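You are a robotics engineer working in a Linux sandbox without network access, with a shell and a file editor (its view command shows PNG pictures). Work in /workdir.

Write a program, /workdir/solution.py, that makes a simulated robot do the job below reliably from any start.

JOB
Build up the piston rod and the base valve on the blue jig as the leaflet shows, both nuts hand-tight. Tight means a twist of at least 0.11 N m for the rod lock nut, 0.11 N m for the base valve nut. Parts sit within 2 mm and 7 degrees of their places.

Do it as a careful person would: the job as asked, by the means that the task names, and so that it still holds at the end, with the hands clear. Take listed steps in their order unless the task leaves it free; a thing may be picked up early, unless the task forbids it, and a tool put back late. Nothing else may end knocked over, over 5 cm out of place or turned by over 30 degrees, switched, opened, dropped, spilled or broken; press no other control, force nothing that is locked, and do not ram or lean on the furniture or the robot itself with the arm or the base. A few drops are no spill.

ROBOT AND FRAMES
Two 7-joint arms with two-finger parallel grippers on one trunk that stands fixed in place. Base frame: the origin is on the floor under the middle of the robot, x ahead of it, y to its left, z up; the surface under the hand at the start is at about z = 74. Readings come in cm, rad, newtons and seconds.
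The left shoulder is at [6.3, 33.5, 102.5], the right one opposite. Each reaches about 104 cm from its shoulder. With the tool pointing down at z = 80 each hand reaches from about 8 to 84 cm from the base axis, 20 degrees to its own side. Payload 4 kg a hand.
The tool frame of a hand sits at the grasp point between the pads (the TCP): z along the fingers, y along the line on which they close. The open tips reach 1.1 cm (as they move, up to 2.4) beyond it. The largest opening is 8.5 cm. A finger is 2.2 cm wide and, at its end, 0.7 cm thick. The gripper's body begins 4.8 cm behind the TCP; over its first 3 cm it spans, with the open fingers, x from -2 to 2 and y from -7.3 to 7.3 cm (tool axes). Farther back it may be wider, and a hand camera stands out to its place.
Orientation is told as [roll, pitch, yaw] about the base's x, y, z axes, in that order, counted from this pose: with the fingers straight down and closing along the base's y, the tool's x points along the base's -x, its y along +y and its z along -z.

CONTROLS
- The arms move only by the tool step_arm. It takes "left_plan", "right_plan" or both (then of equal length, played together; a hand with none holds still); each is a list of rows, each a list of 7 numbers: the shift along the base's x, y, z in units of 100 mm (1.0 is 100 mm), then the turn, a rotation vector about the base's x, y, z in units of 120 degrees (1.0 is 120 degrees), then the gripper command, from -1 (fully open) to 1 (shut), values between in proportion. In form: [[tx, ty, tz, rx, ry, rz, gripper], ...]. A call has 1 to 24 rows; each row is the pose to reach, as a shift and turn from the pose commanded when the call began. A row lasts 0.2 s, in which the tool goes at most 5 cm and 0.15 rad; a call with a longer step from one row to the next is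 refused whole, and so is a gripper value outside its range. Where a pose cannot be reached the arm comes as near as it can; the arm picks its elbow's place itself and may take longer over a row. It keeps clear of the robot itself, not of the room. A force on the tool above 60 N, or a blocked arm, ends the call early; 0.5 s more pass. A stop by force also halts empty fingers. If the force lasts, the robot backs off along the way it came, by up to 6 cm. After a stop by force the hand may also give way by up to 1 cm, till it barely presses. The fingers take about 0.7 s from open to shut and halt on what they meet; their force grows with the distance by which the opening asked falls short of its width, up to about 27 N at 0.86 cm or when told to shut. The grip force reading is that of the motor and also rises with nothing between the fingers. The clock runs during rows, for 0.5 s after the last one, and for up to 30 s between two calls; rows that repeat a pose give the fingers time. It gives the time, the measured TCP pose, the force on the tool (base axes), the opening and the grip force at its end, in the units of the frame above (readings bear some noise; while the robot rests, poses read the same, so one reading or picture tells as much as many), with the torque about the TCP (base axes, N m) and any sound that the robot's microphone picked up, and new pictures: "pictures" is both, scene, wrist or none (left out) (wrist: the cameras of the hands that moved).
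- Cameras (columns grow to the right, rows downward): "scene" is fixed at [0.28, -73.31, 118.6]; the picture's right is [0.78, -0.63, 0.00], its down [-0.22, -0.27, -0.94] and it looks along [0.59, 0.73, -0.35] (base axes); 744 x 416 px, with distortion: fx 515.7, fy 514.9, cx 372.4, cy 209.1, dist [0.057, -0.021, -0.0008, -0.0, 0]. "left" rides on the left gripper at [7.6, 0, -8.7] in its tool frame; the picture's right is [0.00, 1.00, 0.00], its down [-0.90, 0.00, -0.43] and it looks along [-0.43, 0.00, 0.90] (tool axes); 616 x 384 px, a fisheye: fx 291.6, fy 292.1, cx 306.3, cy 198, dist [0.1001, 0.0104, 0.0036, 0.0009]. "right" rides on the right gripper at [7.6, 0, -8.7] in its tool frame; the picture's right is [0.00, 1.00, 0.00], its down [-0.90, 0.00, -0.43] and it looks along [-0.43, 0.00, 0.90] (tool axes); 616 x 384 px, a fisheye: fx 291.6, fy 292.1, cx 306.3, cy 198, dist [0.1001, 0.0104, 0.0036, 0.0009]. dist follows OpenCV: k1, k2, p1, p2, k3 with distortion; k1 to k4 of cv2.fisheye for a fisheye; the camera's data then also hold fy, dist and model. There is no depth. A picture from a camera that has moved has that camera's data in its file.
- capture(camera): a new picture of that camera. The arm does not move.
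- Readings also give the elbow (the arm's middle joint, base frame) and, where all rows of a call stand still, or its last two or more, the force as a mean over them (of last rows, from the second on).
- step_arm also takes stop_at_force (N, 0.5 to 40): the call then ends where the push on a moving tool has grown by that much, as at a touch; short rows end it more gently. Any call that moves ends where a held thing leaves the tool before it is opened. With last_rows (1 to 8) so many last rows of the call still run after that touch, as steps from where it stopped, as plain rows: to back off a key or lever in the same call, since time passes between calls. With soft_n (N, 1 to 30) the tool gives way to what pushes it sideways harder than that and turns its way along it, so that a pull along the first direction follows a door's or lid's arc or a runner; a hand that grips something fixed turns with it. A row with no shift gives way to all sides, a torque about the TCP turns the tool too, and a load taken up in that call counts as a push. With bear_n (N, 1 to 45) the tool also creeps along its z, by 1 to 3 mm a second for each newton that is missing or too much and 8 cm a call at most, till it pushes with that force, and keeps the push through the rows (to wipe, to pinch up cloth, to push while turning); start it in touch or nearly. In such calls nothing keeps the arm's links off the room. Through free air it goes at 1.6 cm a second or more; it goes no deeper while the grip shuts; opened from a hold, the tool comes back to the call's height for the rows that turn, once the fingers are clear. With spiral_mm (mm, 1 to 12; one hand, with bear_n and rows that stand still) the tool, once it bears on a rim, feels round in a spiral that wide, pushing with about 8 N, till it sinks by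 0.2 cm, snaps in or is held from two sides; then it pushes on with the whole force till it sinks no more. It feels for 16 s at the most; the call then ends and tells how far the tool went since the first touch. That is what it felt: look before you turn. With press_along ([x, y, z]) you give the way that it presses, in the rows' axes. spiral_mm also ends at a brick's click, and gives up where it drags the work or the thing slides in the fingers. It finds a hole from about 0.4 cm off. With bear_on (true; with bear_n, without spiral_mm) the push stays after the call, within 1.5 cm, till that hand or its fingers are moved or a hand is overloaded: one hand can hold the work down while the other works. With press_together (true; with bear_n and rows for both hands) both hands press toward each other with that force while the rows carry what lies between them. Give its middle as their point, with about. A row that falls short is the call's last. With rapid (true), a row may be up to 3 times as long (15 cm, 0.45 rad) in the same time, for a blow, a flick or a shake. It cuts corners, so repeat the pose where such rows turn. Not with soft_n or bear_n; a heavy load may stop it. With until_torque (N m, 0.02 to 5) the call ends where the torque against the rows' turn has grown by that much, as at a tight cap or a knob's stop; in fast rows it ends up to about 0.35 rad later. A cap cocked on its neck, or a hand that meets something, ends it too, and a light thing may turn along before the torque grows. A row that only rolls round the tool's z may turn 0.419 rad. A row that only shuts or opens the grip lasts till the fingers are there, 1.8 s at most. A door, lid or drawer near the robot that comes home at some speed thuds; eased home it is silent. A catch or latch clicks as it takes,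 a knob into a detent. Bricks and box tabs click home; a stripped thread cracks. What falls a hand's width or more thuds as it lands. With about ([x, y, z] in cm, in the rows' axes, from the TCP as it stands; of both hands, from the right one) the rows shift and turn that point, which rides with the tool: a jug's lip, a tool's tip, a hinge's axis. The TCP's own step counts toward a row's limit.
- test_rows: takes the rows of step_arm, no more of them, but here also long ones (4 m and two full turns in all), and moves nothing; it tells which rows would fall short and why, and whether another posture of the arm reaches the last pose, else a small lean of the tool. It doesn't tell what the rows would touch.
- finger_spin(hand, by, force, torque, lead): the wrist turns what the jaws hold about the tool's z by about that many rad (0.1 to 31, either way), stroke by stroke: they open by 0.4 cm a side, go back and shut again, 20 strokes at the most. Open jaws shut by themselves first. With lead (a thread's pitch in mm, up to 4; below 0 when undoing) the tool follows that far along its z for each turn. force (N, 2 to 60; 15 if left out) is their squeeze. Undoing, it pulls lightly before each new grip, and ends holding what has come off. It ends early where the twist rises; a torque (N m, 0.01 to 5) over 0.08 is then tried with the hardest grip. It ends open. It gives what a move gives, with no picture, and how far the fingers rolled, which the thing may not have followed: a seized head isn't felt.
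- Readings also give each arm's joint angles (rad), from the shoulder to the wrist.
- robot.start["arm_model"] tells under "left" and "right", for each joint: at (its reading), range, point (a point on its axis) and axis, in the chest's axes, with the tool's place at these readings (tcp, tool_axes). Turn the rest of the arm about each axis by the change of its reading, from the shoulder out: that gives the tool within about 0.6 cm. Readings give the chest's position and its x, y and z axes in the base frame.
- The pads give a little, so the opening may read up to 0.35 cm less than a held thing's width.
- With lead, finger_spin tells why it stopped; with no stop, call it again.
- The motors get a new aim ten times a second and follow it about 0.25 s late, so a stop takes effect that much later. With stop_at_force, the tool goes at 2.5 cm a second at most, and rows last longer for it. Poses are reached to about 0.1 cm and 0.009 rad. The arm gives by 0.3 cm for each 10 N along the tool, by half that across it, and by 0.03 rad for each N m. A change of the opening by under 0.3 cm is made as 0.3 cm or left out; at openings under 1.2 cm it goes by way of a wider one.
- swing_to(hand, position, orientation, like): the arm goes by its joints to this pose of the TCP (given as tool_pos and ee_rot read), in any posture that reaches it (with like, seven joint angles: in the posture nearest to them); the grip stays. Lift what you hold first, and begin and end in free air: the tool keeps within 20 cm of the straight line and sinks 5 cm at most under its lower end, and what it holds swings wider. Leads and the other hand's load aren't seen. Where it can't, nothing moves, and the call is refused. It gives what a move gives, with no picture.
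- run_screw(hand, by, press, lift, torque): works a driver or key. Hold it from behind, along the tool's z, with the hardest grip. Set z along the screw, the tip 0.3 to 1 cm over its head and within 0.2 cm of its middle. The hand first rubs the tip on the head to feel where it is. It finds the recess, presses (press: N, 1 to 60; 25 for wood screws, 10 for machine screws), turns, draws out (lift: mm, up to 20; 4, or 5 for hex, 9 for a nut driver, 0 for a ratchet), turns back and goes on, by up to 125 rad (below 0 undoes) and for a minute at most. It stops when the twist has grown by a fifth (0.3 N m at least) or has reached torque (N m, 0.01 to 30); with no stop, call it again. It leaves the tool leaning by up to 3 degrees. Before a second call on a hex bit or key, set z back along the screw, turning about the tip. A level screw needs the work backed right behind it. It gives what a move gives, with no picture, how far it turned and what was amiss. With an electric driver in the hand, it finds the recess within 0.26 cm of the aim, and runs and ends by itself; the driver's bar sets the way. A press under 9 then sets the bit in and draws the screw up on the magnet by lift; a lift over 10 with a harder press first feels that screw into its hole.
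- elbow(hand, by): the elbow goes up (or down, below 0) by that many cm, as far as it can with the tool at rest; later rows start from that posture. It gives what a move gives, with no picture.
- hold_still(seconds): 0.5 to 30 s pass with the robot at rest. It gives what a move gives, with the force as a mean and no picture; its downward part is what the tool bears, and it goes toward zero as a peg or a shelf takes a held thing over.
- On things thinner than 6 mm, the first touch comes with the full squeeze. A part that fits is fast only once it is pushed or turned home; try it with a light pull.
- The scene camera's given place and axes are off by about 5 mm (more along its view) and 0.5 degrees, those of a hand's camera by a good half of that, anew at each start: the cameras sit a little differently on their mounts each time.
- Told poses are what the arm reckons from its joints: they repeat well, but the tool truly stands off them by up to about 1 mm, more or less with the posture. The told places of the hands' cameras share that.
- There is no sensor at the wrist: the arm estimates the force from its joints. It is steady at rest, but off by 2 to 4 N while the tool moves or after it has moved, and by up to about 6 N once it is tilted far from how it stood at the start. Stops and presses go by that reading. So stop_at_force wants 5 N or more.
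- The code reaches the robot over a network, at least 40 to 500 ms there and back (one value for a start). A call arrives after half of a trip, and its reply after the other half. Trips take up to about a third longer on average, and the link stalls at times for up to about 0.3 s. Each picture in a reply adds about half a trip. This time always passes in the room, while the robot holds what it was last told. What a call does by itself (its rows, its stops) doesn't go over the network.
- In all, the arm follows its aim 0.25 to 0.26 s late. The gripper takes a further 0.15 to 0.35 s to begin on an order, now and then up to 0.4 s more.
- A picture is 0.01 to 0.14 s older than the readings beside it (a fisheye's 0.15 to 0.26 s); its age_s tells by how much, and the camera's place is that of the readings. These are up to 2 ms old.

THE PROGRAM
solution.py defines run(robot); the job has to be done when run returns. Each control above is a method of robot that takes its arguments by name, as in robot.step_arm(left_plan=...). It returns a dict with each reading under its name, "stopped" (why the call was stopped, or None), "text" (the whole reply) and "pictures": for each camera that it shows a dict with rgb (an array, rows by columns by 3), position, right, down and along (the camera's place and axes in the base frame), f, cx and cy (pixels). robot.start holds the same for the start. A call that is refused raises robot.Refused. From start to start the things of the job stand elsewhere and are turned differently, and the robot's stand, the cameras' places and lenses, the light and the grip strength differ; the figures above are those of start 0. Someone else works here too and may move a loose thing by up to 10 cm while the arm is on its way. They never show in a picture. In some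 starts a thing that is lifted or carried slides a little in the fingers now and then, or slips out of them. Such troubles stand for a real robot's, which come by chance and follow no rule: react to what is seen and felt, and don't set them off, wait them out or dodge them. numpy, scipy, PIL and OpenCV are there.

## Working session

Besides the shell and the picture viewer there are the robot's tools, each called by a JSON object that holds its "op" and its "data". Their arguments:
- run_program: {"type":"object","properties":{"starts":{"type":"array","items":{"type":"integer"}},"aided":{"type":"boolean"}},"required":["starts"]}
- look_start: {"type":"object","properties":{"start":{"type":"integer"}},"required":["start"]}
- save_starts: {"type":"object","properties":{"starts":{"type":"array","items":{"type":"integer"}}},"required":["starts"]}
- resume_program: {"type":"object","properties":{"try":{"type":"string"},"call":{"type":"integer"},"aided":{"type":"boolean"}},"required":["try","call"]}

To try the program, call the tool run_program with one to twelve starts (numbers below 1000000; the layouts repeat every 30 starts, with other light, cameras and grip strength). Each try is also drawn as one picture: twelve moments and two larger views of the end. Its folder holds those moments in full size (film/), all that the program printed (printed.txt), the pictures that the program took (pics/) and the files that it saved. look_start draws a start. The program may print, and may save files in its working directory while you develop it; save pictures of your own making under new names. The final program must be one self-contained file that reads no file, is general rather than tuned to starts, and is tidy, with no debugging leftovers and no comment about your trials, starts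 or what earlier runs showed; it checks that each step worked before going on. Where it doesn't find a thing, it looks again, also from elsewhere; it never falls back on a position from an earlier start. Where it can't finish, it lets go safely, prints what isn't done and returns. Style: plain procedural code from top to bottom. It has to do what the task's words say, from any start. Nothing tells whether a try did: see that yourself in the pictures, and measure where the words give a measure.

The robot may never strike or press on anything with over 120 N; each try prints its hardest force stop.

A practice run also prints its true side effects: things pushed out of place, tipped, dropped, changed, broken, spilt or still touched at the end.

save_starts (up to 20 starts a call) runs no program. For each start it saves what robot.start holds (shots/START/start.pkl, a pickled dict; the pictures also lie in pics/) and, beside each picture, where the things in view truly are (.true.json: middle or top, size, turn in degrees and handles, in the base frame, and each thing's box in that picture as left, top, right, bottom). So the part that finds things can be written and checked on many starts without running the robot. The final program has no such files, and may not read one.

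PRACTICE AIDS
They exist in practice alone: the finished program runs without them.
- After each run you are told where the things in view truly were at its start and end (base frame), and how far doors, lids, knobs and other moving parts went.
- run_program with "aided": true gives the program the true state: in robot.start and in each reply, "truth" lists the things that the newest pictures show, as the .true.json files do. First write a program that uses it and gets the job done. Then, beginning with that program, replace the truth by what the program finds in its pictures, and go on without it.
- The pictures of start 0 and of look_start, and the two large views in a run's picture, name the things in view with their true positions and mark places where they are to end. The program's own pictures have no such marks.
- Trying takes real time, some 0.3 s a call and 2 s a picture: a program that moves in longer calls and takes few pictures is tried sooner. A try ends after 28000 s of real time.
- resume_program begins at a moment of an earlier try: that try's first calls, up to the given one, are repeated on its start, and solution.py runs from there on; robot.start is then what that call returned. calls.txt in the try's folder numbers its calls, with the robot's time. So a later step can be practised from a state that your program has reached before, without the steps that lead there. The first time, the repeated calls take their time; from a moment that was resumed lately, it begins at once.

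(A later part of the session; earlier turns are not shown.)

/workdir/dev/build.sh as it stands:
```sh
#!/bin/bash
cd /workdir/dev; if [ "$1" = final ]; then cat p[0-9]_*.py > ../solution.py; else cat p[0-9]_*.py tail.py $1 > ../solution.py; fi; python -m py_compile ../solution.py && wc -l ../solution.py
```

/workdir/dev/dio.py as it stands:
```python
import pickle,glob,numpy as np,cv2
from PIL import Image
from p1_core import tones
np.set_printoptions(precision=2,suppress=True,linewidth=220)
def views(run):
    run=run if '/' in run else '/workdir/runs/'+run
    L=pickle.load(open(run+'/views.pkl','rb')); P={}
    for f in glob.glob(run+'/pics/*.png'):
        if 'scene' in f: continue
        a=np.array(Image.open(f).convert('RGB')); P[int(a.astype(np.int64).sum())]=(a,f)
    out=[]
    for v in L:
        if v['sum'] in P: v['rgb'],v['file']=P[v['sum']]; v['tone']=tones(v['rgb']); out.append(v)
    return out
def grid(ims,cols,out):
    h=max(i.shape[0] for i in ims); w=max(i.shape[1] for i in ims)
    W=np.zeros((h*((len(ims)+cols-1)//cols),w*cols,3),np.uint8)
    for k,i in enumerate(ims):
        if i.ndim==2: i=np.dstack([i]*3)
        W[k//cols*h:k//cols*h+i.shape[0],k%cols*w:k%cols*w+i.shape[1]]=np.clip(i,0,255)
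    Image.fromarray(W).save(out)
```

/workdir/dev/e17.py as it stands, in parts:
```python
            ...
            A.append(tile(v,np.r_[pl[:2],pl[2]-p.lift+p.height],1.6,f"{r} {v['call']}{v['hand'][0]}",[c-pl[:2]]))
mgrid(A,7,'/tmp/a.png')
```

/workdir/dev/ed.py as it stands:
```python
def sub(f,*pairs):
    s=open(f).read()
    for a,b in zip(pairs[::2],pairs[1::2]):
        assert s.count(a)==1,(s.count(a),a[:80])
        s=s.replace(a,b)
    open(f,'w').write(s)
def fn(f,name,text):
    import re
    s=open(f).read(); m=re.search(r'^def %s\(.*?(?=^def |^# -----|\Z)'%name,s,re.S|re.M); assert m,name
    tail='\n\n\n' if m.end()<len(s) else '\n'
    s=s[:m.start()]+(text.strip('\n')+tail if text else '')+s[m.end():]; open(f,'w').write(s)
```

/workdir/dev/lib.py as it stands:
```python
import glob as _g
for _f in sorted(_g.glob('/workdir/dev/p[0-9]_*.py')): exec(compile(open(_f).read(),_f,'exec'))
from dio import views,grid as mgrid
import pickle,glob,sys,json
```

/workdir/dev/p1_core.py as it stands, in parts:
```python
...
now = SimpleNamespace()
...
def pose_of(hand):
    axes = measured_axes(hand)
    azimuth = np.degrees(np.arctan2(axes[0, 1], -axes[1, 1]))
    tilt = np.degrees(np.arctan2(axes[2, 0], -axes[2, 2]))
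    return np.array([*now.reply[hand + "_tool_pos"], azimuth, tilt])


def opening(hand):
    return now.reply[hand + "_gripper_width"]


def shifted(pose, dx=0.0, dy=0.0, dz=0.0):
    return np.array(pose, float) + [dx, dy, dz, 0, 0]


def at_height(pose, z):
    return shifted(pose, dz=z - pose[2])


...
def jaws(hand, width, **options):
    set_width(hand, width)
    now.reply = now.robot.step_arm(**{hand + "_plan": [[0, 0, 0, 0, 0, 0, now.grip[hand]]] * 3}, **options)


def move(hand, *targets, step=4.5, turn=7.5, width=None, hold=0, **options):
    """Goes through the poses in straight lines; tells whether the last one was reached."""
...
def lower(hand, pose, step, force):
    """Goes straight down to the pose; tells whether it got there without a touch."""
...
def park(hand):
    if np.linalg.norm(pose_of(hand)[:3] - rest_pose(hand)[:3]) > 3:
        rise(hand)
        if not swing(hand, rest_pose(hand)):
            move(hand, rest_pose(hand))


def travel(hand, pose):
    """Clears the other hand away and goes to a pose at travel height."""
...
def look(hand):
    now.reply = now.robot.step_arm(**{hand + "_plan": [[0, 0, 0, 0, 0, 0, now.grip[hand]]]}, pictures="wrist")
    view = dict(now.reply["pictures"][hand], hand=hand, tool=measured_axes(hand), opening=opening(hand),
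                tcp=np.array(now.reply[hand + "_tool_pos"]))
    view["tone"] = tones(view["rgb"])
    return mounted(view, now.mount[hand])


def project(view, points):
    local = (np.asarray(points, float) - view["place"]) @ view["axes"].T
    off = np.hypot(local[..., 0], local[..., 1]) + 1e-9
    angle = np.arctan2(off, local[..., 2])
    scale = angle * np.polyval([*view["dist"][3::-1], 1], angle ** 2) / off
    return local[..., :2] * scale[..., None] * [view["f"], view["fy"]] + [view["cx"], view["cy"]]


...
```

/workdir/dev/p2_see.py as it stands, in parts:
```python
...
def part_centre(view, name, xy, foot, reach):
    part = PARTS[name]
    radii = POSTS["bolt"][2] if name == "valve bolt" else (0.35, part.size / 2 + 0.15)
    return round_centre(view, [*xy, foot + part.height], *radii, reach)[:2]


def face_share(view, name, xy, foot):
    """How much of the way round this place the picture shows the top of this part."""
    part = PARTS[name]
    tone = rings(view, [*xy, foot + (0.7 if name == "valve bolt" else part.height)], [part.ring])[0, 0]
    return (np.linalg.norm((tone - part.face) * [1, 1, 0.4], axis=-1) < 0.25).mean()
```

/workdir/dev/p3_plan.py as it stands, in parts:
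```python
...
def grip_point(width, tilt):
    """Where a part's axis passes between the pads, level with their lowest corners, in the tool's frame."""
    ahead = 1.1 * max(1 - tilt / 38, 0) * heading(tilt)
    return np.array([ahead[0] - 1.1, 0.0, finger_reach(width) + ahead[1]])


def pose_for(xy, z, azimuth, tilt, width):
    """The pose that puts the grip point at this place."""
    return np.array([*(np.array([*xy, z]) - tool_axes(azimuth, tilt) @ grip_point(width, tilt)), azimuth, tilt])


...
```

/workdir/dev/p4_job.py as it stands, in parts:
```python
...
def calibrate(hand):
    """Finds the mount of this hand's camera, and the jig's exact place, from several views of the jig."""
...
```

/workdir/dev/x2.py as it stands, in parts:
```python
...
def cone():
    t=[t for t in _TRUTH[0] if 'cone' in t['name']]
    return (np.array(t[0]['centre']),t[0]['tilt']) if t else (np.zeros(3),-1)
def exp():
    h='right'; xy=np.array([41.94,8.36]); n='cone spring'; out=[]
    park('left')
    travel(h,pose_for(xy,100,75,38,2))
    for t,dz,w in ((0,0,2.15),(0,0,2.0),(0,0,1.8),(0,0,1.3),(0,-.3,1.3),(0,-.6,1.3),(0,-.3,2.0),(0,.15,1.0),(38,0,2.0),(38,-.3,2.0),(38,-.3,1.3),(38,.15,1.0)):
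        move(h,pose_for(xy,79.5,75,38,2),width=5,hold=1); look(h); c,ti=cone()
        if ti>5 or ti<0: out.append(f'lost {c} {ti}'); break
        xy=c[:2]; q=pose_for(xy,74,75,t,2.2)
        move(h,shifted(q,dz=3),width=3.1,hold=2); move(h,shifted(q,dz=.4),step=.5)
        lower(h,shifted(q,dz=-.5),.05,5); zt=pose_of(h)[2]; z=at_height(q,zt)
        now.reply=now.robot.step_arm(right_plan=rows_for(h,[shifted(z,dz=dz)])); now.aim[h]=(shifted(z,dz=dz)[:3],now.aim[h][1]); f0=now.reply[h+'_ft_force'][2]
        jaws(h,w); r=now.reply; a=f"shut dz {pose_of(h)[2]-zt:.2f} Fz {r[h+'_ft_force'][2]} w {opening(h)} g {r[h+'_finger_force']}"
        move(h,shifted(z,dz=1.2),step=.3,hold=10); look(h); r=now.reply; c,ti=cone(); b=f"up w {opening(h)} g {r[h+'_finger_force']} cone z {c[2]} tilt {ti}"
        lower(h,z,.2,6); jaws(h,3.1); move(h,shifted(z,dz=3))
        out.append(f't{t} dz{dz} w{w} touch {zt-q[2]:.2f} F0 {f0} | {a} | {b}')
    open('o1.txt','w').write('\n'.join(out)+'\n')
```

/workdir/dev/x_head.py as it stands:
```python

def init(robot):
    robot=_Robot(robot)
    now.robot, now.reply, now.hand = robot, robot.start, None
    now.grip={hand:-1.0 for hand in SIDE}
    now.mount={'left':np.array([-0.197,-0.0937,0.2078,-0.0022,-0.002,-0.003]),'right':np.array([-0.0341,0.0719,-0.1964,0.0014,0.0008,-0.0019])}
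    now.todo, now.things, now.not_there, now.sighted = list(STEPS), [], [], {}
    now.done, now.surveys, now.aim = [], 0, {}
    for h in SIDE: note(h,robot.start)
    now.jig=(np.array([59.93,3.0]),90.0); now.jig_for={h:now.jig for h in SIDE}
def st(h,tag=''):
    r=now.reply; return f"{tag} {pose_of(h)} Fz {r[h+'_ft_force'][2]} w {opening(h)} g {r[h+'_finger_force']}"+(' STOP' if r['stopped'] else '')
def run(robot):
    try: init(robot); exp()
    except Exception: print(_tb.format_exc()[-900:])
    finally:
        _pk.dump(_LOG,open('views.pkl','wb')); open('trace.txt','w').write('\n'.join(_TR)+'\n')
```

```bash
cd /workdir/dev; python3 - <<'E'
from ed import *
sub('x2.py',"look(h); c,ti=cone()\n        if ti>5 or ti<0: out.append(f'lost {c} {ti}'); break\n        xy=c[:2]; q=","v=look(h); xy=part_centre(v,n,xy,74,2.4)\n        if face_share(v,n,xy,74)<.7: out.append(f'lost {xy}'); break\n        q=",
"    park('left')\n","    now.mount[h]=np.zeros(6); calibrate(h)\n",
"c,ti=cone(); b=f\"up w {opening(h)} g {r[h+'_finger_force']} cone z {c[2]} tilt {ti}\"","b=f\"up w {opening(h)} g {r[h+'_finger_force']}\"",
"    travel(h,pose_for(xy,100,75,38,2))","    travel(h,pose_for(xy,104,75,38,2))")
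E
sed -i 's/75,38,2)/40,38,2)/g; s/74,75,t/74,40,t/' x2.py; ./build.sh x2.py
```

```text
1017 ../solution.py
```

{"op": "run_program", "data": {"starts": [0,90]}}

```text
start 0: the program ran to its end; ended at 339 s after 158 calls; force stops 0; side effects: none; picture: runs/023_start0/film.png
truly, at the start (base frame, cm): foam buffer middle [70.5, 10.7, 75.3], turned 53.0 degrees; striker cap middle [56.3, 27.4, 74.5], turned 1.0 degrees; rod seal middle [47.4, 29.1, 74.4], turned 149.0 degrees; guide bush middle [49.7, 15.7, 75.0], turned -166.0 degrees; rebound bumper middle [48.7, 0.0, 74.5], turned 120.0 degrees; top-out spring middle [73.3, -8.8, 75.3], turned -150.0 degrees; spring collar middle [74.1, 19.4, 74.4], turned 91.0 degrees; stop plate middle [65.6, -28.8, 76.1], turned -86.0 degrees; small valve disc middle [64.9, -17.6, 76.0], turned -86.0 degrees; large valve disc middle [70.5, -17.3, 76.0], turned -86.0 degrees; banded piston middle [51.7, -25.6, 74.7], turned -132.0 degrees; large valve disc middle [70.8, -22.9, 76.0], turned -86.0 degrees; small valve disc middle [65.3, -23.2, 76.0], turned -86.0 degrees; spacer sleeve middle [55.2, -15.2, 74.5], turned 101.0 degrees; valve body middle [43.4, -32.6, 74.5], turned -36.0 degrees; large valve disc middle [71.2, -28.4, 76.0], turned -86.0 degrees
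truly, at the end (base frame, cm): foam buffer middle [70.5, 10.7, 75.3], turned 53.0 degrees; striker cap middle [56.3, 27.4, 74.5], turned 1.0 degrees; rod seal middle [47.4, 29.1, 74.4], turned 149.0 degrees; guide bush middle [49.7, 15.7, 75.0], turned -166.0 degrees; rebound bumper middle [48.7, 0.0, 74.5], turned 120.0 degrees; top-out spring middle [73.3, -8.8, 75.3], turned -150.0 degrees; spring collar middle [74.1, 19.4, 74.4], turned 91.0 degrees; stop plate middle [65.6, -28.8, 76.1], turned -86.0 degrees; small valve disc middle [64.9, -17.6, 76.0], turned -86.0 degrees; large valve disc middle [70.5, -17.3, 76.0], turned -86.0 degrees; banded piston middle [51.7, -25.6, 74.7], turned -132.0 degrees; large valve disc middle [70.8, -22.9, 76.0], turned -86.0 degrees; small valve disc middle [65.3, -23.2, 76.0], turned -86.0 degrees; spacer sleeve middle [55.2, -15.2, 74.5], turned 101.0 degrees; valve body middle [43.4, -32.6, 74.5], turned -36.0 degrees; large valve disc middle [71.2, -28.4, 76.0], turned -86.0 degrees

start 90: the program ran to its end; ended at 340 s after 158 calls; force stops 0; side effects: none; picture: runs/023_start90/film.png
truly, at the start (base frame, cm): foam buffer middle [70.5, 10.7, 75.3], turned 53.0 degrees; striker cap middle [56.3, 27.4, 74.5], turned 1.0 degrees; rod seal middle [47.4, 29.1, 74.4], turned 149.0 degrees; guide bush middle [49.7, 15.7, 75.0], turned -166.0 degrees; rebound bumper middle [48.7, 0.0, 74.5], turned 120.0 degrees; top-out spring middle [73.3, -8.9, 75.3], turned -150.0 degrees; spring collar middle [74.1, 19.4, 74.4], turned 91.0 degrees; stop plate middle [65.6, -28.8, 76.1], turned -86.0 degrees; small valve disc middle [64.9, -17.7, 76.0], turned -86.0 degrees; large valve disc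 middle [70.5, -17.3, 76.0], turned -86.0 degrees; banded piston middle [51.7, -25.6, 74.7], turned -132.0 degrees; large valve disc middle [70.8, -22.9, 76.0], turned -86.0 degrees; small valve disc middle [65.2, -23.3, 76.0], turned -86.0 degrees; spacer sleeve middle [55.2, -15.2, 74.5], turned 101.0 degrees; valve body middle [43.3, -32.6, 74.5], turned -36.0 degrees; large valve disc middle [71.2, -28.5, 76.0], turned -86.0 degrees
truly, at the end (base frame, cm): foam buffer middle [70.5, 10.7, 75.3], turned 53.0 degrees; striker cap middle [56.3, 27.4, 74.5], turned 1.0 degrees; rod seal middle [47.4, 29.1, 74.4], turned 149.0 degrees; guide bush middle [49.7, 15.7, 75.0], turned -166.0 degrees; rebound bumper middle [48.7, 0.0, 74.5], turned 120.0 degrees; top-out spring middle [73.3, -8.9, 75.3], turned -150.0 degrees; spring collar middle [74.1, 19.4, 74.4], turned 91.0 degrees; stop plate middle [65.6, -28.8, 76.1], turned -86.0 degrees; small valve disc middle [64.9, -17.7, 76.0], turned -86.0 degrees; large valve disc middle [70.5, -17.3, 76.0], turned -86.0 degrees; banded piston middle [51.7, -25.6, 74.7], turned -132.0 degrees; large valve disc middle [70.8, -22.9, 76.0], turned -86.0 degrees; small valve disc middle [65.2, -23.3, 76.0], turned -86.0 degrees; spacer sleeve middle [55.2, -15.2, 74.5], turned 101.0 degrees; valve body middle [43.3, -32.6, 74.5], turned -36.0 degrees; large valve disc middle [71.2, -28.5, 76.0], turned -86.0 degrees
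```

```bash
cd /workdir/runs; tail -n 20 023_*/o1.txt; cat 023_*/printed.txt
```

```text
==> 023_start0/o1.txt <==
t0 dz0 w2.15 touch -0.08 F0 0.7 | shut dz 0.05 Fz 1.1 w 2.11 g 0.1 | up w 2.11 g 0.0
t0 dz0 w2.0 touch -0.09 F0 0.0 | shut dz 0.12 Fz 3.0 w 2.04 g 15.3 | up w 2.04 g 15.1
t0 dz0 w1.8 touch -0.07 F0 1.0 | shut dz 0.03 Fz 3.0 w 2.08 g 16.0 | up w 2.08 g 16.3
t0 dz0 w1.3 touch -0.08 F0 0.7 | shut dz 0.06 Fz 2.6 w 2.08 g 20.9 | up w 2.08 g 21.5
t0 dz-0.3 w1.3 touch -0.11 F0 5.5 | shut dz 0.08 Fz 7.1 w 2.08 g 21.1 | up w 2.08 g 20.9
t0 dz-0.6 w1.3 touch -0.08 F0 11.1 | shut dz 0.06 Fz 11.5 w 2.08 g 21.1 | up w 2.08 g 20.4
t0 dz-0.3 w2.0 touch -0.09 F0 5.5 | shut dz 0.07 Fz 6.8 w 2.08 g 26.3 | up w 2.08 g 26.1
t0 dz0.15 w1.0 touch -0.10 F0 0.3 | shut dz 0.12 Fz 0.1 w 2.04 g 26.0 | up w 2.04 g 26.0
t38 dz0 w2.0 touch -0.08 F0 0.7 | shut dz 0.05 Fz 1.9 w 2.11 g 1.9 | up w 2.11 g 2.8
t38 dz-0.3 w2.0 touch -0.08 F0 7.3 | shut dz 0.05 Fz 4.4 w 2.11 g 0.1 | up w 2.11 g 2.4
t38 dz-0.3 w1.3 touch -0.08 F0 4.8 | shut dz 0.04 Fz 6.8 w 2.11 g 23.5 | up w 2.11 g 23.5
t38 dz0.15 w1.0 touch -0.09 F0 0.9 | shut dz 0.14 Fz 0.9 w 2.04 g 25.5 | up w 2.04 g 25.3

==> 023_start90/o1.txt <==
t0 dz0 w2.15 touch -0.09 F0 0.0 | shut dz 0.09 Fz 2.8 w 2.12 g 0.0 | up w 2.12 g 1.4
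t0 dz0 w2.0 touch -0.08 F0 1.6 | shut dz 0.08 Fz 2.5 w 2.08 g 12.2 | up w 1.92 g 5.2
t0 dz0 w1.8 touch -0.08 F0 0.9 | shut dz 0.20 Fz 4.4 w 2.0 g 19.4 | up w 1.8 g 0.2
t0 dz0 w1.3 touch -0.10 F0 0.5 | shut dz 0.38 Fz 7.3 w 1.88 g 40.7 | up w 1.28 g 0.0
t0 dz-0.3 w1.3 touch -0.07 F0 6.0 | shut dz 0.08 Fz 6.4 w 2.08 g 39.6 | up w 1.28 g 0.0
t0 dz-0.6 w1.3 touch -0.09 F0 10.9 | shut dz 0.09 Fz 10.1 w 2.08 g 39.0 | up w 1.32 g 0.0
t0 dz-0.3 w2.0 touch -0.09 F0 5.4 | shut dz 0.01 Fz 6.7 w 2.96 g 3.2 | up w 2.08 g 3.0
t0 dz0.15 w1.0 touch -0.09 F0 0.6 | shut dz 0.61 Fz 6.7 w 1.72 g 28.7 | up w 0.96 g 0.1
t38 dz0 w2.0 touch -0.09 F0 0.5 | shut dz 0.05 Fz 1.4 w 2.12 g 4.5 | up w 2.12 g 3.7
t38 dz-0.3 w2.0 touch -0.10 F0 5.3 | shut dz 0.02 Fz 5.4 w 2.12 g 3.9 | up w 2.12 g 3.9
t38 dz-0.3 w1.3 touch -0.12 F0 5.9 | shut dz 0.07 Fz 7.1 w 2.08 g 35.3 | up w 1.36 g 0.1
t38 dz0.15 w1.0 touch -0.09 F0 0.3 | shut dz 0.43 Fz 6.5 w 1.84 g 29.1 | up w 0.96 g 0.0
```

```bash
cd /workdir/dev; python3 - <<'E'
from lib import *
A=[]
for r in (0,90):
    V=[v for v in views(f'023_start{r}') if v['tag']=='']
    for k,v in enumerate(V[1::2]):
        tilt=np.degrees(np.arctan2(v['tool'][2,0],-v['tool'][2,2]))
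        p=project(v,v['tcp']+v['tool']@grip_point(2.1,tilt)).astype(int)
        im=cv2.resize(np.clip(v['rgb'][p[1]-55:p[1]+35,p[0]-40:p[0]+40]*1.4,0,255).astype(np.uint8),None,fx=1.9,fy=1.9,interpolation=cv2.INTER_CUBIC); cv2.putText(im,f'{r}:{k}',(2,14),0,.5,(255,255,255)); A.append(im)
mgrid(A,12,'/tmp/a.png')
E
```

```text
(no output)
```

View /tmp/a.png

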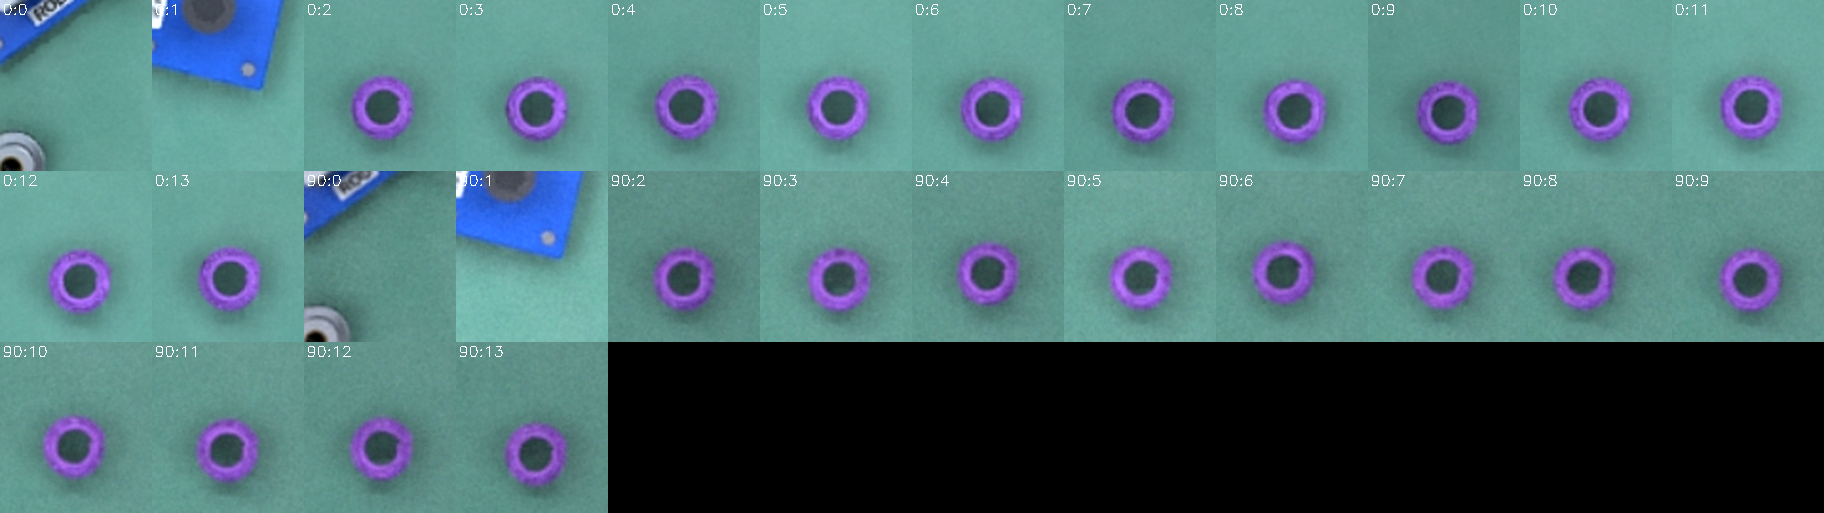

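```bash
cd /workdir/dev; cat > e18.py <<'E'
from lib import *
A=[]
for r in sys.argv[1:]:
    V=[v for v in views(r) if v['tag']=='' and v['opening']<3.5]
    for k,v in enumerate(V):
        tilt=np.degrees(np.arctan2(v['tool'][2,0],-v['tool'][2,2]))
        p=project(v,v['tcp']+v['tool']@grip_point(2.1,tilt)).astype(int)
        im=cv2.resize(np.clip(v['rgb'][p[1]-50:p[1]+40,p[0]-40:p[0]+40]*1.4,0,255).astype(np.uint8),None,fx=1.6,fy=1.6,interpolation=cv2.INTER_CUBIC); cv2.putText(im,f'{r[9:]}:{k}',(2,14),0,.5,(255,255,255)); A.append(im)
mgrid(A,12,'/tmp/a.png')
E
python3 e18.py 023_start0 023_start90
```

```text
(no output)
```

View /tmp/a.png

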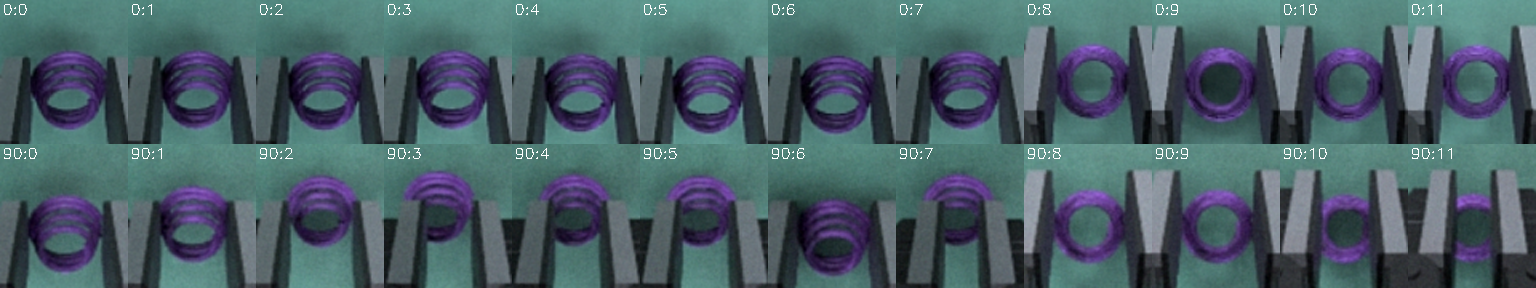

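```bash
cd /workdir/dev; cat x_head.py > x3.py; cat >> x3.py <<'E'
def exp():
    h='right'; xy=np.array([41.94,8.36]); n='cone spring'; out=[]
    now.mount[h]=np.zeros(6); calibrate(h)
    travel(h,pose_for(xy,104,40,38,2))
    for t,dz,w in ((38,0,2.05),(38,0,2.12),(0,0,2.1),(38,0,1.98),(38,.1,2.0),(38,.2,1.9),(15,0,2.05),(0,.15,1.0)):
        move(h,pose_for(xy,79.5,40,38,2),width=5,hold=1); v=look(h); xy=part_centre(v,n,xy,74,2.4)
        if face_share(v,n,xy,74)<.7: out.append(f'lost {xy}'); break
        q=pose_for(xy,74,40,t,2.2)
        move(h,shifted(q,dz=3),width=3.1,hold=2); move(h,shifted(q,dz=.4),step=.5)
        lower(h,shifted(q,dz=-.5),.05,5); zt=pose_of(h)[2]; z=at_height(q,zt)
        move(h,shifted(z,dz=dz+.05))
        jaws(h,w); r=now.reply; a=f"shut dz {pose_of(h)[2]-zt:.2f} w {opening(h)} g {r[h+'_finger_force']}"
        u=shifted(z,dz=1.2); move(h,u,step=.3,hold=4); b=f"up {opening(h)}"
        for k in range(3):
            move(h,shifted(u,3,0,0),shifted(u,0,0,2),shifted(u,0,3,0),u,hold=20); b+=f" {opening(h)}"
        b+=f" g {now.reply[h+'_finger_force']}"; look(h)
        lower(h,shifted(z,dz=.1),.2,6); jaws(h,3.1); move(h,shifted(z,dz=3))
        out.append(f't{t} dz{dz} w{w} touch {zt-q[2]:.2f} | {a} | {b}')
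    open('o1.txt','w').write('\n'.join(out)+'\n')
E
./build.sh x3.py
```

```text
1017 ../solution.py
```

{"op": "run_program", "data": {"starts": [90,60,30,120,150,180], "aided": true}}

```text
start 90: the program ran to its end; ended at 374 s after 134 calls; force stops 0; side effects: none; picture: runs/024_start90/film.png
truly, at the start (base frame, cm): foam buffer middle [70.5, 10.7, 75.3], turned 53.0 degrees; striker cap middle [56.3, 27.4, 74.5], turned 1.0 degrees; rod seal middle [47.4, 29.1, 74.4], turned 149.0 degrees; guide bush middle [49.7, 15.7, 75.0], turned -166.0 degrees; rebound bumper middle [48.7, 0.0, 74.5], turned 120.0 degrees; top-out spring middle [73.3, -8.9, 75.3], turned -150.0 degrees; spring collar middle [74.1, 19.4, 74.4], turned 91.0 degrees; stop plate middle [65.6, -28.8, 76.1], turned -86.0 degrees; small valve disc middle [64.9, -17.7, 76.0], turned -86.0 degrees; large valve disc middle [70.5, -17.3, 76.0], turned -86.0 degrees; banded piston middle [51.7, -25.6, 74.7], turned -132.0 degrees; large valve disc middle [70.8, -22.9, 76.0], turned -86.0 degrees; small valve disc middle [65.2, -23.3, 76.0], turned -86.0 degrees; spacer sleeve middle [55.2, -15.2, 74.5], turned 101.0 degrees; valve body middle [43.3, -32.6, 74.5], turned -36.0 degrees; large valve disc middle [71.2, -28.5, 76.0], turned -86.0 degrees
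truly, at the end (base frame, cm): foam buffer middle [70.5, 10.7, 75.3], turned 53.0 degrees; striker cap middle [56.3, 27.4, 74.5], turned 1.0 degrees; rod seal middle [47.4, 29.1, 74.4], turned 149.0 degrees; guide bush middle [49.7, 15.7, 75.0], turned -166.0 degrees; rebound bumper middle [48.7, 0.0, 74.5], turned 120.0 degrees; top-out spring middle [73.3, -8.9, 75.3], turned -150.0 degrees; spring collar middle [74.1, 19.4, 74.4], turned 91.0 degrees; stop plate middle [65.6, -28.8, 76.1], turned -86.0 degrees; small valve disc middle [64.9, -17.7, 76.0], turned -86.0 degrees; large valve disc middle [70.5, -17.3, 76.0], turned -86.0 degrees; banded piston middle [51.7, -25.6, 74.7], turned -132.0 degrees; large valve disc middle [70.8, -22.9, 76.0], turned -86.0 degrees; small valve disc middle [65.2, -23.3, 76.0], turned -86.0 degrees; spacer sleeve middle [55.2, -15.2, 74.5], turned 101.0 degrees; valve body middle [43.3, -32.6, 74.5], turned -36.0 degrees; large valve disc middle [71.2, -28.5, 76.0], turned -86.0 degrees

start 60: the program ran to its end; ended at 340 s after 134 calls; force stops 1, the hardest at 60 N; side effects: none; picture: runs/024_start60/film.png
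truly, at the start (base frame, cm): foam buffer middle [70.5, 10.7, 75.3], turned 53.0 degrees; striker cap middle [56.3, 27.4, 74.5], turned 1.0 degrees; rod seal middle [47.4, 29.1, 74.4], turned 149.0 degrees; guide bush middle [49.7, 15.7, 75.0], turned -166.0 degrees; rebound bumper middle [48.7, 0.0, 74.5], turned 120.0 degrees; top-out spring middle [73.3, -8.9, 75.3], turned -150.0 degrees; spring collar middle [74.1, 19.4, 74.4], turned 91.0 degrees; stop plate middle [65.6, -28.8, 76.1], turned -86.0 degrees; small valve disc middle [64.9, -17.7, 76.0], turned -86.0 degrees; large valve disc middle [70.5, -17.3, 76.0], turned -86.0 degrees; banded piston middle [51.7, -25.6, 74.7], turned -132.0 degrees; large valve disc middle [70.8, -22.9, 76.0], turned -86.0 degrees; small valve disc middle [65.2, -23.3, 76.0], turned -86.0 degrees; spacer sleeve middle [55.2, -15.2, 74.5], turned 101.0 degrees; valve body middle [43.3, -32.6, 74.5], turned -36.0 degrees; large valve disc middle [71.2, -28.5, 76.0], turned -86.0 degrees
truly, at the end (base frame, cm): foam buffer middle [70.5, 10.7, 75.3], turned 53.0 degrees; striker cap middle [56.3, 27.4, 74.5], turned 1.0 degrees; rod seal middle [47.4, 29.1, 74.4], turned 149.0 degrees; guide bush middle [49.7, 15.7, 75.0], turned -166.0 degrees; rebound bumper middle [48.7, 0.0, 74.5], turned 120.0 degrees; top-out spring middle [73.3, -8.9, 75.3], turned -150.0 degrees; spring collar middle [74.1, 19.4, 74.4], turned 91.0 degrees; stop plate middle [65.6, -28.8, 76.1], turned -86.0 degrees; small valve disc middle [64.9, -17.7, 76.0], turned -86.0 degrees; large valve disc middle [70.5, -17.3, 76.0], turned -86.0 degrees; banded piston middle [51.7, -25.6, 74.7], turned -132.0 degrees; large valve disc middle [70.8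, -22.9, 76.0], turned -86.0 degrees; small valve disc middle [65.2, -23.3, 76.0], turned -86.0 degrees; spacer sleeve middle [55.2, -15.2, 74.5], turned 101.0 degrees; valve body middle [43.3, -32.6, 74.5], turned -36.0 degrees; large valve disc middle [71.2, -28.5, 76.0], turned -86.0 degrees

start 30: the program ran to its end; ended at 298 s after 121 calls; force stops 0; side effects: none; picture: runs/024_start30/film.png
truly, at the start (base frame, cm): foam buffer middle [70.5, 10.7, 75.3], turned 53.0 degrees; striker cap middle [56.3, 27.4, 74.5], turned 1.0 degrees; rod seal middle [47.4, 29.1, 74.4], turned 149.0 degrees; guide bush middle [49.7, 15.7, 75.0], turned -166.0 degrees; rebound bumper middle [48.7, 0.0, 74.5], turned 120.0 degrees; top-out spring middle [73.3, -8.8, 75.3], turned -150.0 degrees; spring collar middle [74.1, 19.4, 74.4], turned 91.0 degrees; stop plate middle [65.6, -28.8, 76.1], turned -86.0 degrees; small valve disc middle [64.9, -17.6, 76.0], turned -86.0 degrees; large valve disc middle [70.5, -17.3, 76.0], turned -86.0 degrees; banded piston middle [51.7, -25.6, 74.7], turned -132.0 degrees; large valve disc middle [70.8, -22.9, 76.0], turned -86.0 degrees; small valve disc middle [65.3, -23.2, 76.0], turned -86.0 degrees; spacer sleeve middle [55.2, -15.2, 74.5], turned 101.0 degrees; valve body middle [43.4, -32.6, 74.5], turned -36.0 degrees; large valve disc middle [71.2, -28.4, 76.0], turned -86.0 degrees
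truly, at the end (base frame, cm): foam buffer middle [70.5, 10.7, 75.3], turned 53.0 degrees; striker cap middle [56.3, 27.4, 74.5], turned 1.0 degrees; rod seal middle [47.4, 29.1, 74.4], turned 149.0 degrees; guide bush middle [49.7, 15.7, 75.0], turned -166.0 degrees; rebound bumper middle [48.7, 0.0, 74.5], turned 120.0 degrees; top-out spring middle [73.3, -8.8, 75.3], turned -150.0 degrees; spring collar middle [74.1, 19.4, 74.4], turned 91.0 degrees; stop plate middle [65.6, -28.8, 76.1], turned -86.0 degrees; small valve disc middle [64.9, -17.6, 76.0], turned -86.0 degrees; large valve disc middle [70.5, -17.3, 76.0], turned -86.0 degrees; banded piston middle [51.7, -25.6, 74.7], turned -132.0 degrees; large valve disc middle [70.8, -22.9, 76.0], turned -86.0 degrees; small valve disc middle [65.3, -23.2, 76.0], turned -86.0 degrees; spacer sleeve middle [55.2, -15.2, 74.5], turned 101.0 degrees; valve body middle [43.4, -32.6, 74.5], turned -36.0 degrees; large valve disc middle [71.2, -28.4, 76.0], turned -86.0 degrees

start 120: the program ran to its end; ended at 317 s after 121 calls; force stops 0; side effects: none; picture: runs/024_start120/film.png
truly, at the start (base frame, cm): foam buffer middle [70.5, 10.7, 75.3], turned 53.0 degrees; striker cap middle [56.3, 27.4, 74.5], turned 1.0 degrees; rod seal middle [47.4, 29.1, 74.4], turned 149.0 degrees; guide bush middle [49.7, 15.7, 75.0], turned -166.0 degrees; rebound bumper middle [48.7, 0.0, 74.5], turned 120.0 degrees; top-out spring middle [73.3, -8.9, 75.3], turned -150.0 degrees; spring collar middle [74.1, 19.4, 74.4], turned 91.0 degrees; stop plate middle [65.6, -28.8, 76.1], turned -86.0 degrees; small valve disc middle [64.9, -17.7, 76.0], turned -86.0 degrees; large valve disc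 middle [70.5, -17.3, 76.0], turned -86.0 degrees; banded piston middle [51.7, -25.6, 74.7], turned -132.0 degrees; large valve disc middle [70.8, -22.9, 76.0], turned -86.0 degrees; small valve disc middle [65.2, -23.3, 76.0], turned -86.0 degrees; spacer sleeve middle [55.2, -15.2, 74.5], turned 101.0 degrees; valve body middle [43.3, -32.6, 74.5], turned -36.0 degrees; large valve disc middle [71.2, -28.5, 76.0], turned -86.0 degrees
truly, at the end (base frame, cm): foam buffer middle [70.5, 10.7, 75.3], turned 53.0 degrees; striker cap middle [56.3, 27.4, 74.5], turned 1.0 degrees; rod seal middle [47.4, 29.1, 74.4], turned 149.0 degrees; guide bush middle [49.7, 15.7, 75.0], turned -166.0 degrees; rebound bumper middle [48.7, 0.0, 74.5], turned 120.0 degrees; top-out spring middle [73.3, -8.9, 75.3], turned -150.0 degrees; spring collar middle [74.1, 19.4, 74.4], turned 91.0 degrees; stop plate middle [65.6, -28.8, 76.1], turned -86.0 degrees; small valve disc middle [64.9, -17.7, 76.0], turned -86.0 degrees; large valve disc middle [70.5, -17.3, 76.0], turned -86.0 degrees; banded piston middle [51.7, -25.6, 74.7], turned -132.0 degrees; large valve disc middle [70.8, -22.9, 76.0], turned -86.0 degrees; small valve disc middle [65.2, -23.3, 76.0], turned -86.0 degrees; spacer sleeve middle [55.2, -15.2, 74.5], turned 101.0 degrees; valve body middle [43.3, -32.6, 74.5], turned -36.0 degrees; large valve disc middle [71.2, -28.5, 76.0], turned -86.0 degrees

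start 150: the program ran to its end; ended at 321 s after 121 calls; force stops 0; side effects: none; picture: runs/024_start150/film.png
truly, at the start (base frame, cm): foam buffer middle [70.5, 10.7, 75.3], turned 53.0 degrees; striker cap middle [56.3, 27.4, 74.5], turned 1.0 degrees; rod seal middle [47.4, 29.1, 74.4], turned 149.0 degrees; guide bush middle [49.7, 15.7, 75.0], turned -166.0 degrees; rebound bumper middle [48.7, 0.0, 74.5], turned 120.0 degrees; top-out spring middle [73.3, -8.8, 75.3], turned -150.0 degrees; spring collar middle [74.1, 19.4, 74.4], turned 91.0 degrees; stop plate middle [65.6, -28.8, 76.1], turned -86.0 degrees; small valve disc middle [64.9, -17.6, 76.0], turned -86.0 degrees; large valve disc middle [70.5, -17.3, 76.0], turned -86.0 degrees; banded piston middle [51.7, -25.6, 74.7], turned -132.0 degrees; large valve disc middle [70.8, -22.9, 76.0], turned -86.0 degrees; small valve disc middle [65.3, -23.2, 76.0], turned -86.0 degrees; spacer sleeve middle [55.2, -15.2, 74.5], turned 101.0 degrees; valve body middle [43.4, -32.6, 74.5], turned -36.0 degrees; large valve disc middle [71.2, -28.4, 76.0], turned -86.0 degrees
truly, at the end (base frame, cm): foam buffer middle [70.5, 10.7, 75.3], turned 53.0 degrees; striker cap middle [56.3, 27.4, 74.5], turned 1.0 degrees; rod seal middle [47.4, 29.1, 74.4], turned 149.0 degrees; guide bush middle [49.7, 15.7, 75.0], turned -166.0 degrees; rebound bumper middle [48.7, 0.0, 74.5], turned 120.0 degrees; top-out spring middle [73.3, -8.8, 75.3], turned -150.0 degrees; spring collar middle [74.1, 19.4, 74.4], turned 91.0 degrees; stop plate middle [65.6, -28.8, 76.1], turned -86.0 degrees; small valve disc middle [64.9, -17.6, 76.0], turned -86.0 degrees; large valve disc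 middle [70.5, -17.3, 76.0], turned -86.0 degrees; banded piston middle [51.7, -25.6, 74.7], turned -132.0 degrees; large valve disc middle [70.8, -22.9, 76.0], turned -86.0 degrees; small valve disc middle [65.3, -23.2, 76.0], turned -86.0 degrees; spacer sleeve middle [55.2, -15.2, 74.5], turned 101.0 degrees; valve body middle [43.4, -32.6, 74.5], turned -36.0 degrees; large valve disc middle [71.2, -28.4, 76.0], turned -86.0 degrees

start 180: the program ran to its end; ended at 354 s after 134 calls; force stops 0; side effects: none; picture: runs/024_start180/film.png
truly, at the start (base frame, cm): foam buffer middle [70.5, 10.7, 75.3], turned 53.0 degrees; striker cap middle [56.3, 27.4, 74.5], turned 1.0 degrees; rod seal middle [47.4, 29.1, 74.4], turned 149.0 degrees; guide bush middle [49.7, 15.7, 75.0], turned -166.0 degrees; rebound bumper middle [48.7, 0.0, 74.5], turned 120.0 degrees; top-out spring middle [73.3, -8.8, 75.3], turned -150.0 degrees; spring collar middle [74.1, 19.4, 74.4], turned 91.0 degrees; stop plate middle [65.6, -28.8, 76.1], turned -86.0 degrees; small valve disc middle [64.9, -17.6, 76.0], turned -86.0 degrees; large valve disc middle [70.5, -17.3, 76.0], turned -86.0 degrees; banded piston middle [51.7, -25.6, 74.7], turned -132.0 degrees; large valve disc middle [70.8, -22.9, 76.0], turned -86.0 degrees; small valve disc middle [65.3, -23.2, 76.0], turned -86.0 degrees; spacer sleeve middle [55.2, -15.2, 74.5], turned 101.0 degrees; valve body middle [43.4, -32.6, 74.5], turned -36.0 degrees; large valve disc middle [71.2, -28.4, 76.0], turned -86.0 degrees
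truly, at the end (base frame, cm): foam buffer middle [70.5, 10.7, 75.3], turned 53.0 degrees; striker cap middle [56.3, 27.4, 74.5], turned 1.0 degrees; rod seal middle [47.4, 29.1, 74.4], turned 149.0 degrees; guide bush middle [49.7, 15.7, 75.0], turned -166.0 degrees; rebound bumper middle [48.7, 0.0, 74.5], turned 120.0 degrees; top-out spring middle [73.3, -8.8, 75.3], turned -150.0 degrees; spring collar middle [74.1, 19.4, 74.4], turned 91.0 degrees; stop plate middle [65.6, -28.8, 76.1], turned -86.0 degrees; small valve disc middle [64.9, -17.6, 76.0], turned -86.0 degrees; large valve disc middle [70.5, -17.3, 76.0], turned -86.0 degrees; banded piston middle [51.7, -25.6, 74.7], turned -132.0 degrees; large valve disc middle [70.8, -22.9, 76.0], turned -86.0 degrees; small valve disc middle [65.3, -23.2, 76.0], turned -86.0 degrees; spacer sleeve middle [55.2, -15.2, 74.5], turned 101.0 degrees; valve body middle [43.4, -32.6, 74.5], turned -36.0 degrees; large valve disc middle [71.2, -28.4, 76.0], turned -86.0 degrees
```

```bash
cd /workdir/runs; tail -n 20 024_*/o1.txt; cat 024_*/printed.txt; cd ../dev; python3 e18.py $(cd ../runs; ls -d 024_*); sed -i 's/mgrid(A,12/mgrid(A,16/' e18.py; python3 e18.py $(cd ../runs; ls -d 024_*)
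```

```text
==> 024_start120/o1.txt <==
t38 dz0 w2.05 touch -0.12 | shut dz 0.07 w 2.05 g 0.2 | up 2.05 2.05 2.01 2.01 g 0.0
t38 dz0 w2.12 touch -0.11 | shut dz 0.05 w 2.11 g 0.1 | up 2.11 2.11 2.11 2.11 g 0.0
t0 dz0 w2.1 touch -0.12 | shut dz 0.04 w 2.15 g 0.5 | up 2.15 2.15 2.15 2.15 g 0.2
t38 dz0 w1.98 touch -0.12 | shut dz 0.08 w 1.91 g 0.1 | up 1.91 1.91 1.91 1.91 g 0.2
t38 dz0.1 w2.0 touch -0.11 | shut dz 0.11 w 2.05 g 0.0 | up 2.05 2.05 2.05 2.05 g 0.1
t38 dz0.2 w1.9 touch -0.10 | shut dz 0.25 w 1.91 g 0.9 | up 1.85 1.85 1.85 1.85 g 0.1
t15 dz0 w2.05 touch -0.12 | shut dz 0.08 w 2.05 g 0.1 | up 2.05 2.05 2.05 2.05 g 0.0
lost [44.94  2.17]

==> 024_start150/o1.txt <==
t38 dz0 w2.05 touch -0.11 | shut dz 0.05 w 2.13 g 1.7 | up 2.03 2.03 2.03 2.03 g 0.0
t38 dz0 w2.12 touch -0.09 | shut dz 0.05 w 2.13 g 0.6 | up 2.13 2.13 2.13 2.13 g 0.1
t0 dz0 w2.1 touch -0.08 | shut dz 0.06 w 2.13 g 0.0 | up 2.13 2.13 2.16 2.13 g 0.1
t38 dz0 w1.98 touch -0.11 | shut dz 0.09 w 2.08 g 2.9 | up 1.92 1.92 1.92 1.92 g 0.1
t38 dz0.1 w2.0 touch -0.11 | shut dz 0.14 w 2.08 g 0.4 | up 2.03 2.03 2.03 2.03 g 0.1
t38 dz0.2 w1.9 touch -0.11 | shut dz 0.31 w 1.95 g 1.6 | up 1.87 1.87 1.87 1.87 g 0.9
t15 dz0 w2.05 touch -0.10 | shut dz 0.07 w 2.08 g 0.2 | up 2.08 2.08 2.08 2.08 g 0.1
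lost [40.29  1.16]

==> 024_start180/o1.txt <==
t38 dz0 w2.05 touch -0.07 | shut dz 0.05 w 2.12 g 2.8 | up 2.12 2.12 2.12 2.08 g 2.4
t38 dz0 w2.12 touch -0.06 | shut dz 0.05 w 2.12 g 1.5 | up 2.12 2.12 2.12 2.12 g 1.2
t0 dz0 w2.1 touch -0.07 | shut dz 0.05 w 2.12 g 0.3 | up 2.12 2.12 2.12 2.12 g 0.3
t38 dz0 w1.98 touch -0.08 | shut dz 0.02 w 2.72 g 1.1 | up 2.08 2.08 2.08 2.08 g 2.7
t38 dz0.1 w2.0 touch -0.06 | shut dz 0.15 w 2.04 g 0.1 | up 2.04 2.04 2.04 2.04 g 0.1
t38 dz0.2 w1.9 touch -0.06 | shut dz 0.25 w 2.0 g 3.0 | up 2.0 2.0 2.0 2.0 g 3.6
t15 dz0 w2.05 touch -0.09 | shut dz 0.07 w 2.04 g 0.0 | up 2.04 2.04 2.04 2.04 g 0.0
t0 dz0.15 w1.0 touch -0.08 | shut dz 0.96 w 1.52 g 23.1 | up 1.04 1.04 1.04 1.04 g 0.2

==> 024_start30/o1.txt <==
t38 dz0 w2.05 touch -0.06 | shut dz 0.06 w 2.12 g 2.1 | up 2.12 2.12 2.12 2.12 g 2.2
t38 dz0 w2.12 touch -0.07 | shut dz 0.05 w 2.12 g 0.5 | up 2.12 2.12 2.12 2.12 g 0.8
t0 dz0 w2.1 touch -0.05 | shut dz 0.04 w 2.12 g 0.0 | up 2.12 2.12 2.12 2.12 g 0.0
t38 dz0 w1.98 touch -0.06 | shut dz 0.04 w 2.36 g 1.1 | up 2.88 2.0 2.0 2.0 g 0.0
t38 dz0.1 w2.0 touch -0.07 | shut dz 0.15 w 2.08 g 0.3 | up 2.08 2.08 2.08 2.08 g 0.2
t38 dz0.2 w1.9 touch -0.06 | shut dz 0.30 w 1.96 g 1.1 | up 1.96 1.96 1.96 1.96 g 1.7
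t15 dz0 w2.05 touch -0.08 | shut dz 0.07 w 2.04 g 0.0 | up 2.04 2.04 2.04 2.04 g 0.1
lost [44.1  4. ]

==> 024_start60/o1.txt <==
t38 dz0 w2.05 touch -0.07 | shut dz 0.08 w 2.12 g 1.7 | up 2.03 2.03 2.03 2.03 g 0.8
t38 dz0 w2.12 touch -0.05 | shut dz 0.05 w 2.12 g 0.9 | up 2.09 2.09 2.09 2.09 g 0.0
t0 dz0 w2.1 touch -0.05 | shut dz 0.06 w 2.09 g 0.6 | up 2.09 2.09 2.09 2.09 g 0.9
t38 dz0 w1.98 touch -0.05 | shut dz 0.01 w 2.84 g 0.1 | up 1.93 1.93 1.93 1.93 g 0.1
t38 dz0.1 w2.0 touch -0.06 | shut dz 0.11 w 2.09 g 1.2 | up 2.09 2.09 2.09 2.09 g 1.0
t38 dz0.2 w1.9 touch -0.05 | shut dz 0.31 w 1.96 g 1.8 | up 1.87 1.87 1.87 1.87 g 0.1
t15 dz0 w2.05 touch -0.06 | shut dz 0.05 w 2.09 g 0.1 | up 2.09 2.09 2.09 2.09 g 0.1
t0 dz0.15 w1.0 touch -0.07 | shut dz 0.92 w 1.57 g 33.5 | up 1.04 1.04 1.04 1.04 g 0.0

==> 024_start90/o1.txt <==
t38 dz0 w2.05 touch -0.11 | shut dz 0.08 w 2.12 g 2.2 | up 2.12 2.12 2.12 2.12 g 2.3
t38 dz0 w2.12 touch -0.11 | shut dz 0.06 w 2.12 g 0.6 | up 2.12 2.12 2.12 2.12 g 1.1
t0 dz0 w2.1 touch -0.08 | shut dz 0.05 w 2.12 g 0.5 | up 2.12 2.12 2.12 2.12 g 0.6
t38 dz0 w1.98 touch -0.08 | shut dz 0.27 w 2.96 g 0.0 | up 1.96 1.96 1.96 1.96 g 0.0
t38 dz0.1 w2.0 touch -0.11 | shut dz 0.17 w 2.04 g 0.9 | up 2.04 2.04 2.04 2.04 g 1.4
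t38 dz0.2 w1.9 touch -0.09 | shut dz 0.23 w 2.0 g 1.9 | up 2.0 2.0 2.0 2.0 g 1.2
t15 dz0 w2.05 touch -0.08 | shut dz 0.04 w 2.08 g 0.1 | up 2.08 2.08 2.08 2.08 g 0.1
t0 dz0.15 w1.0 touch -0.08 | shut dz 0.55 w 1.76 g 29.5 | up 0.72 1.04 1.04 1.04 g 0.0
```

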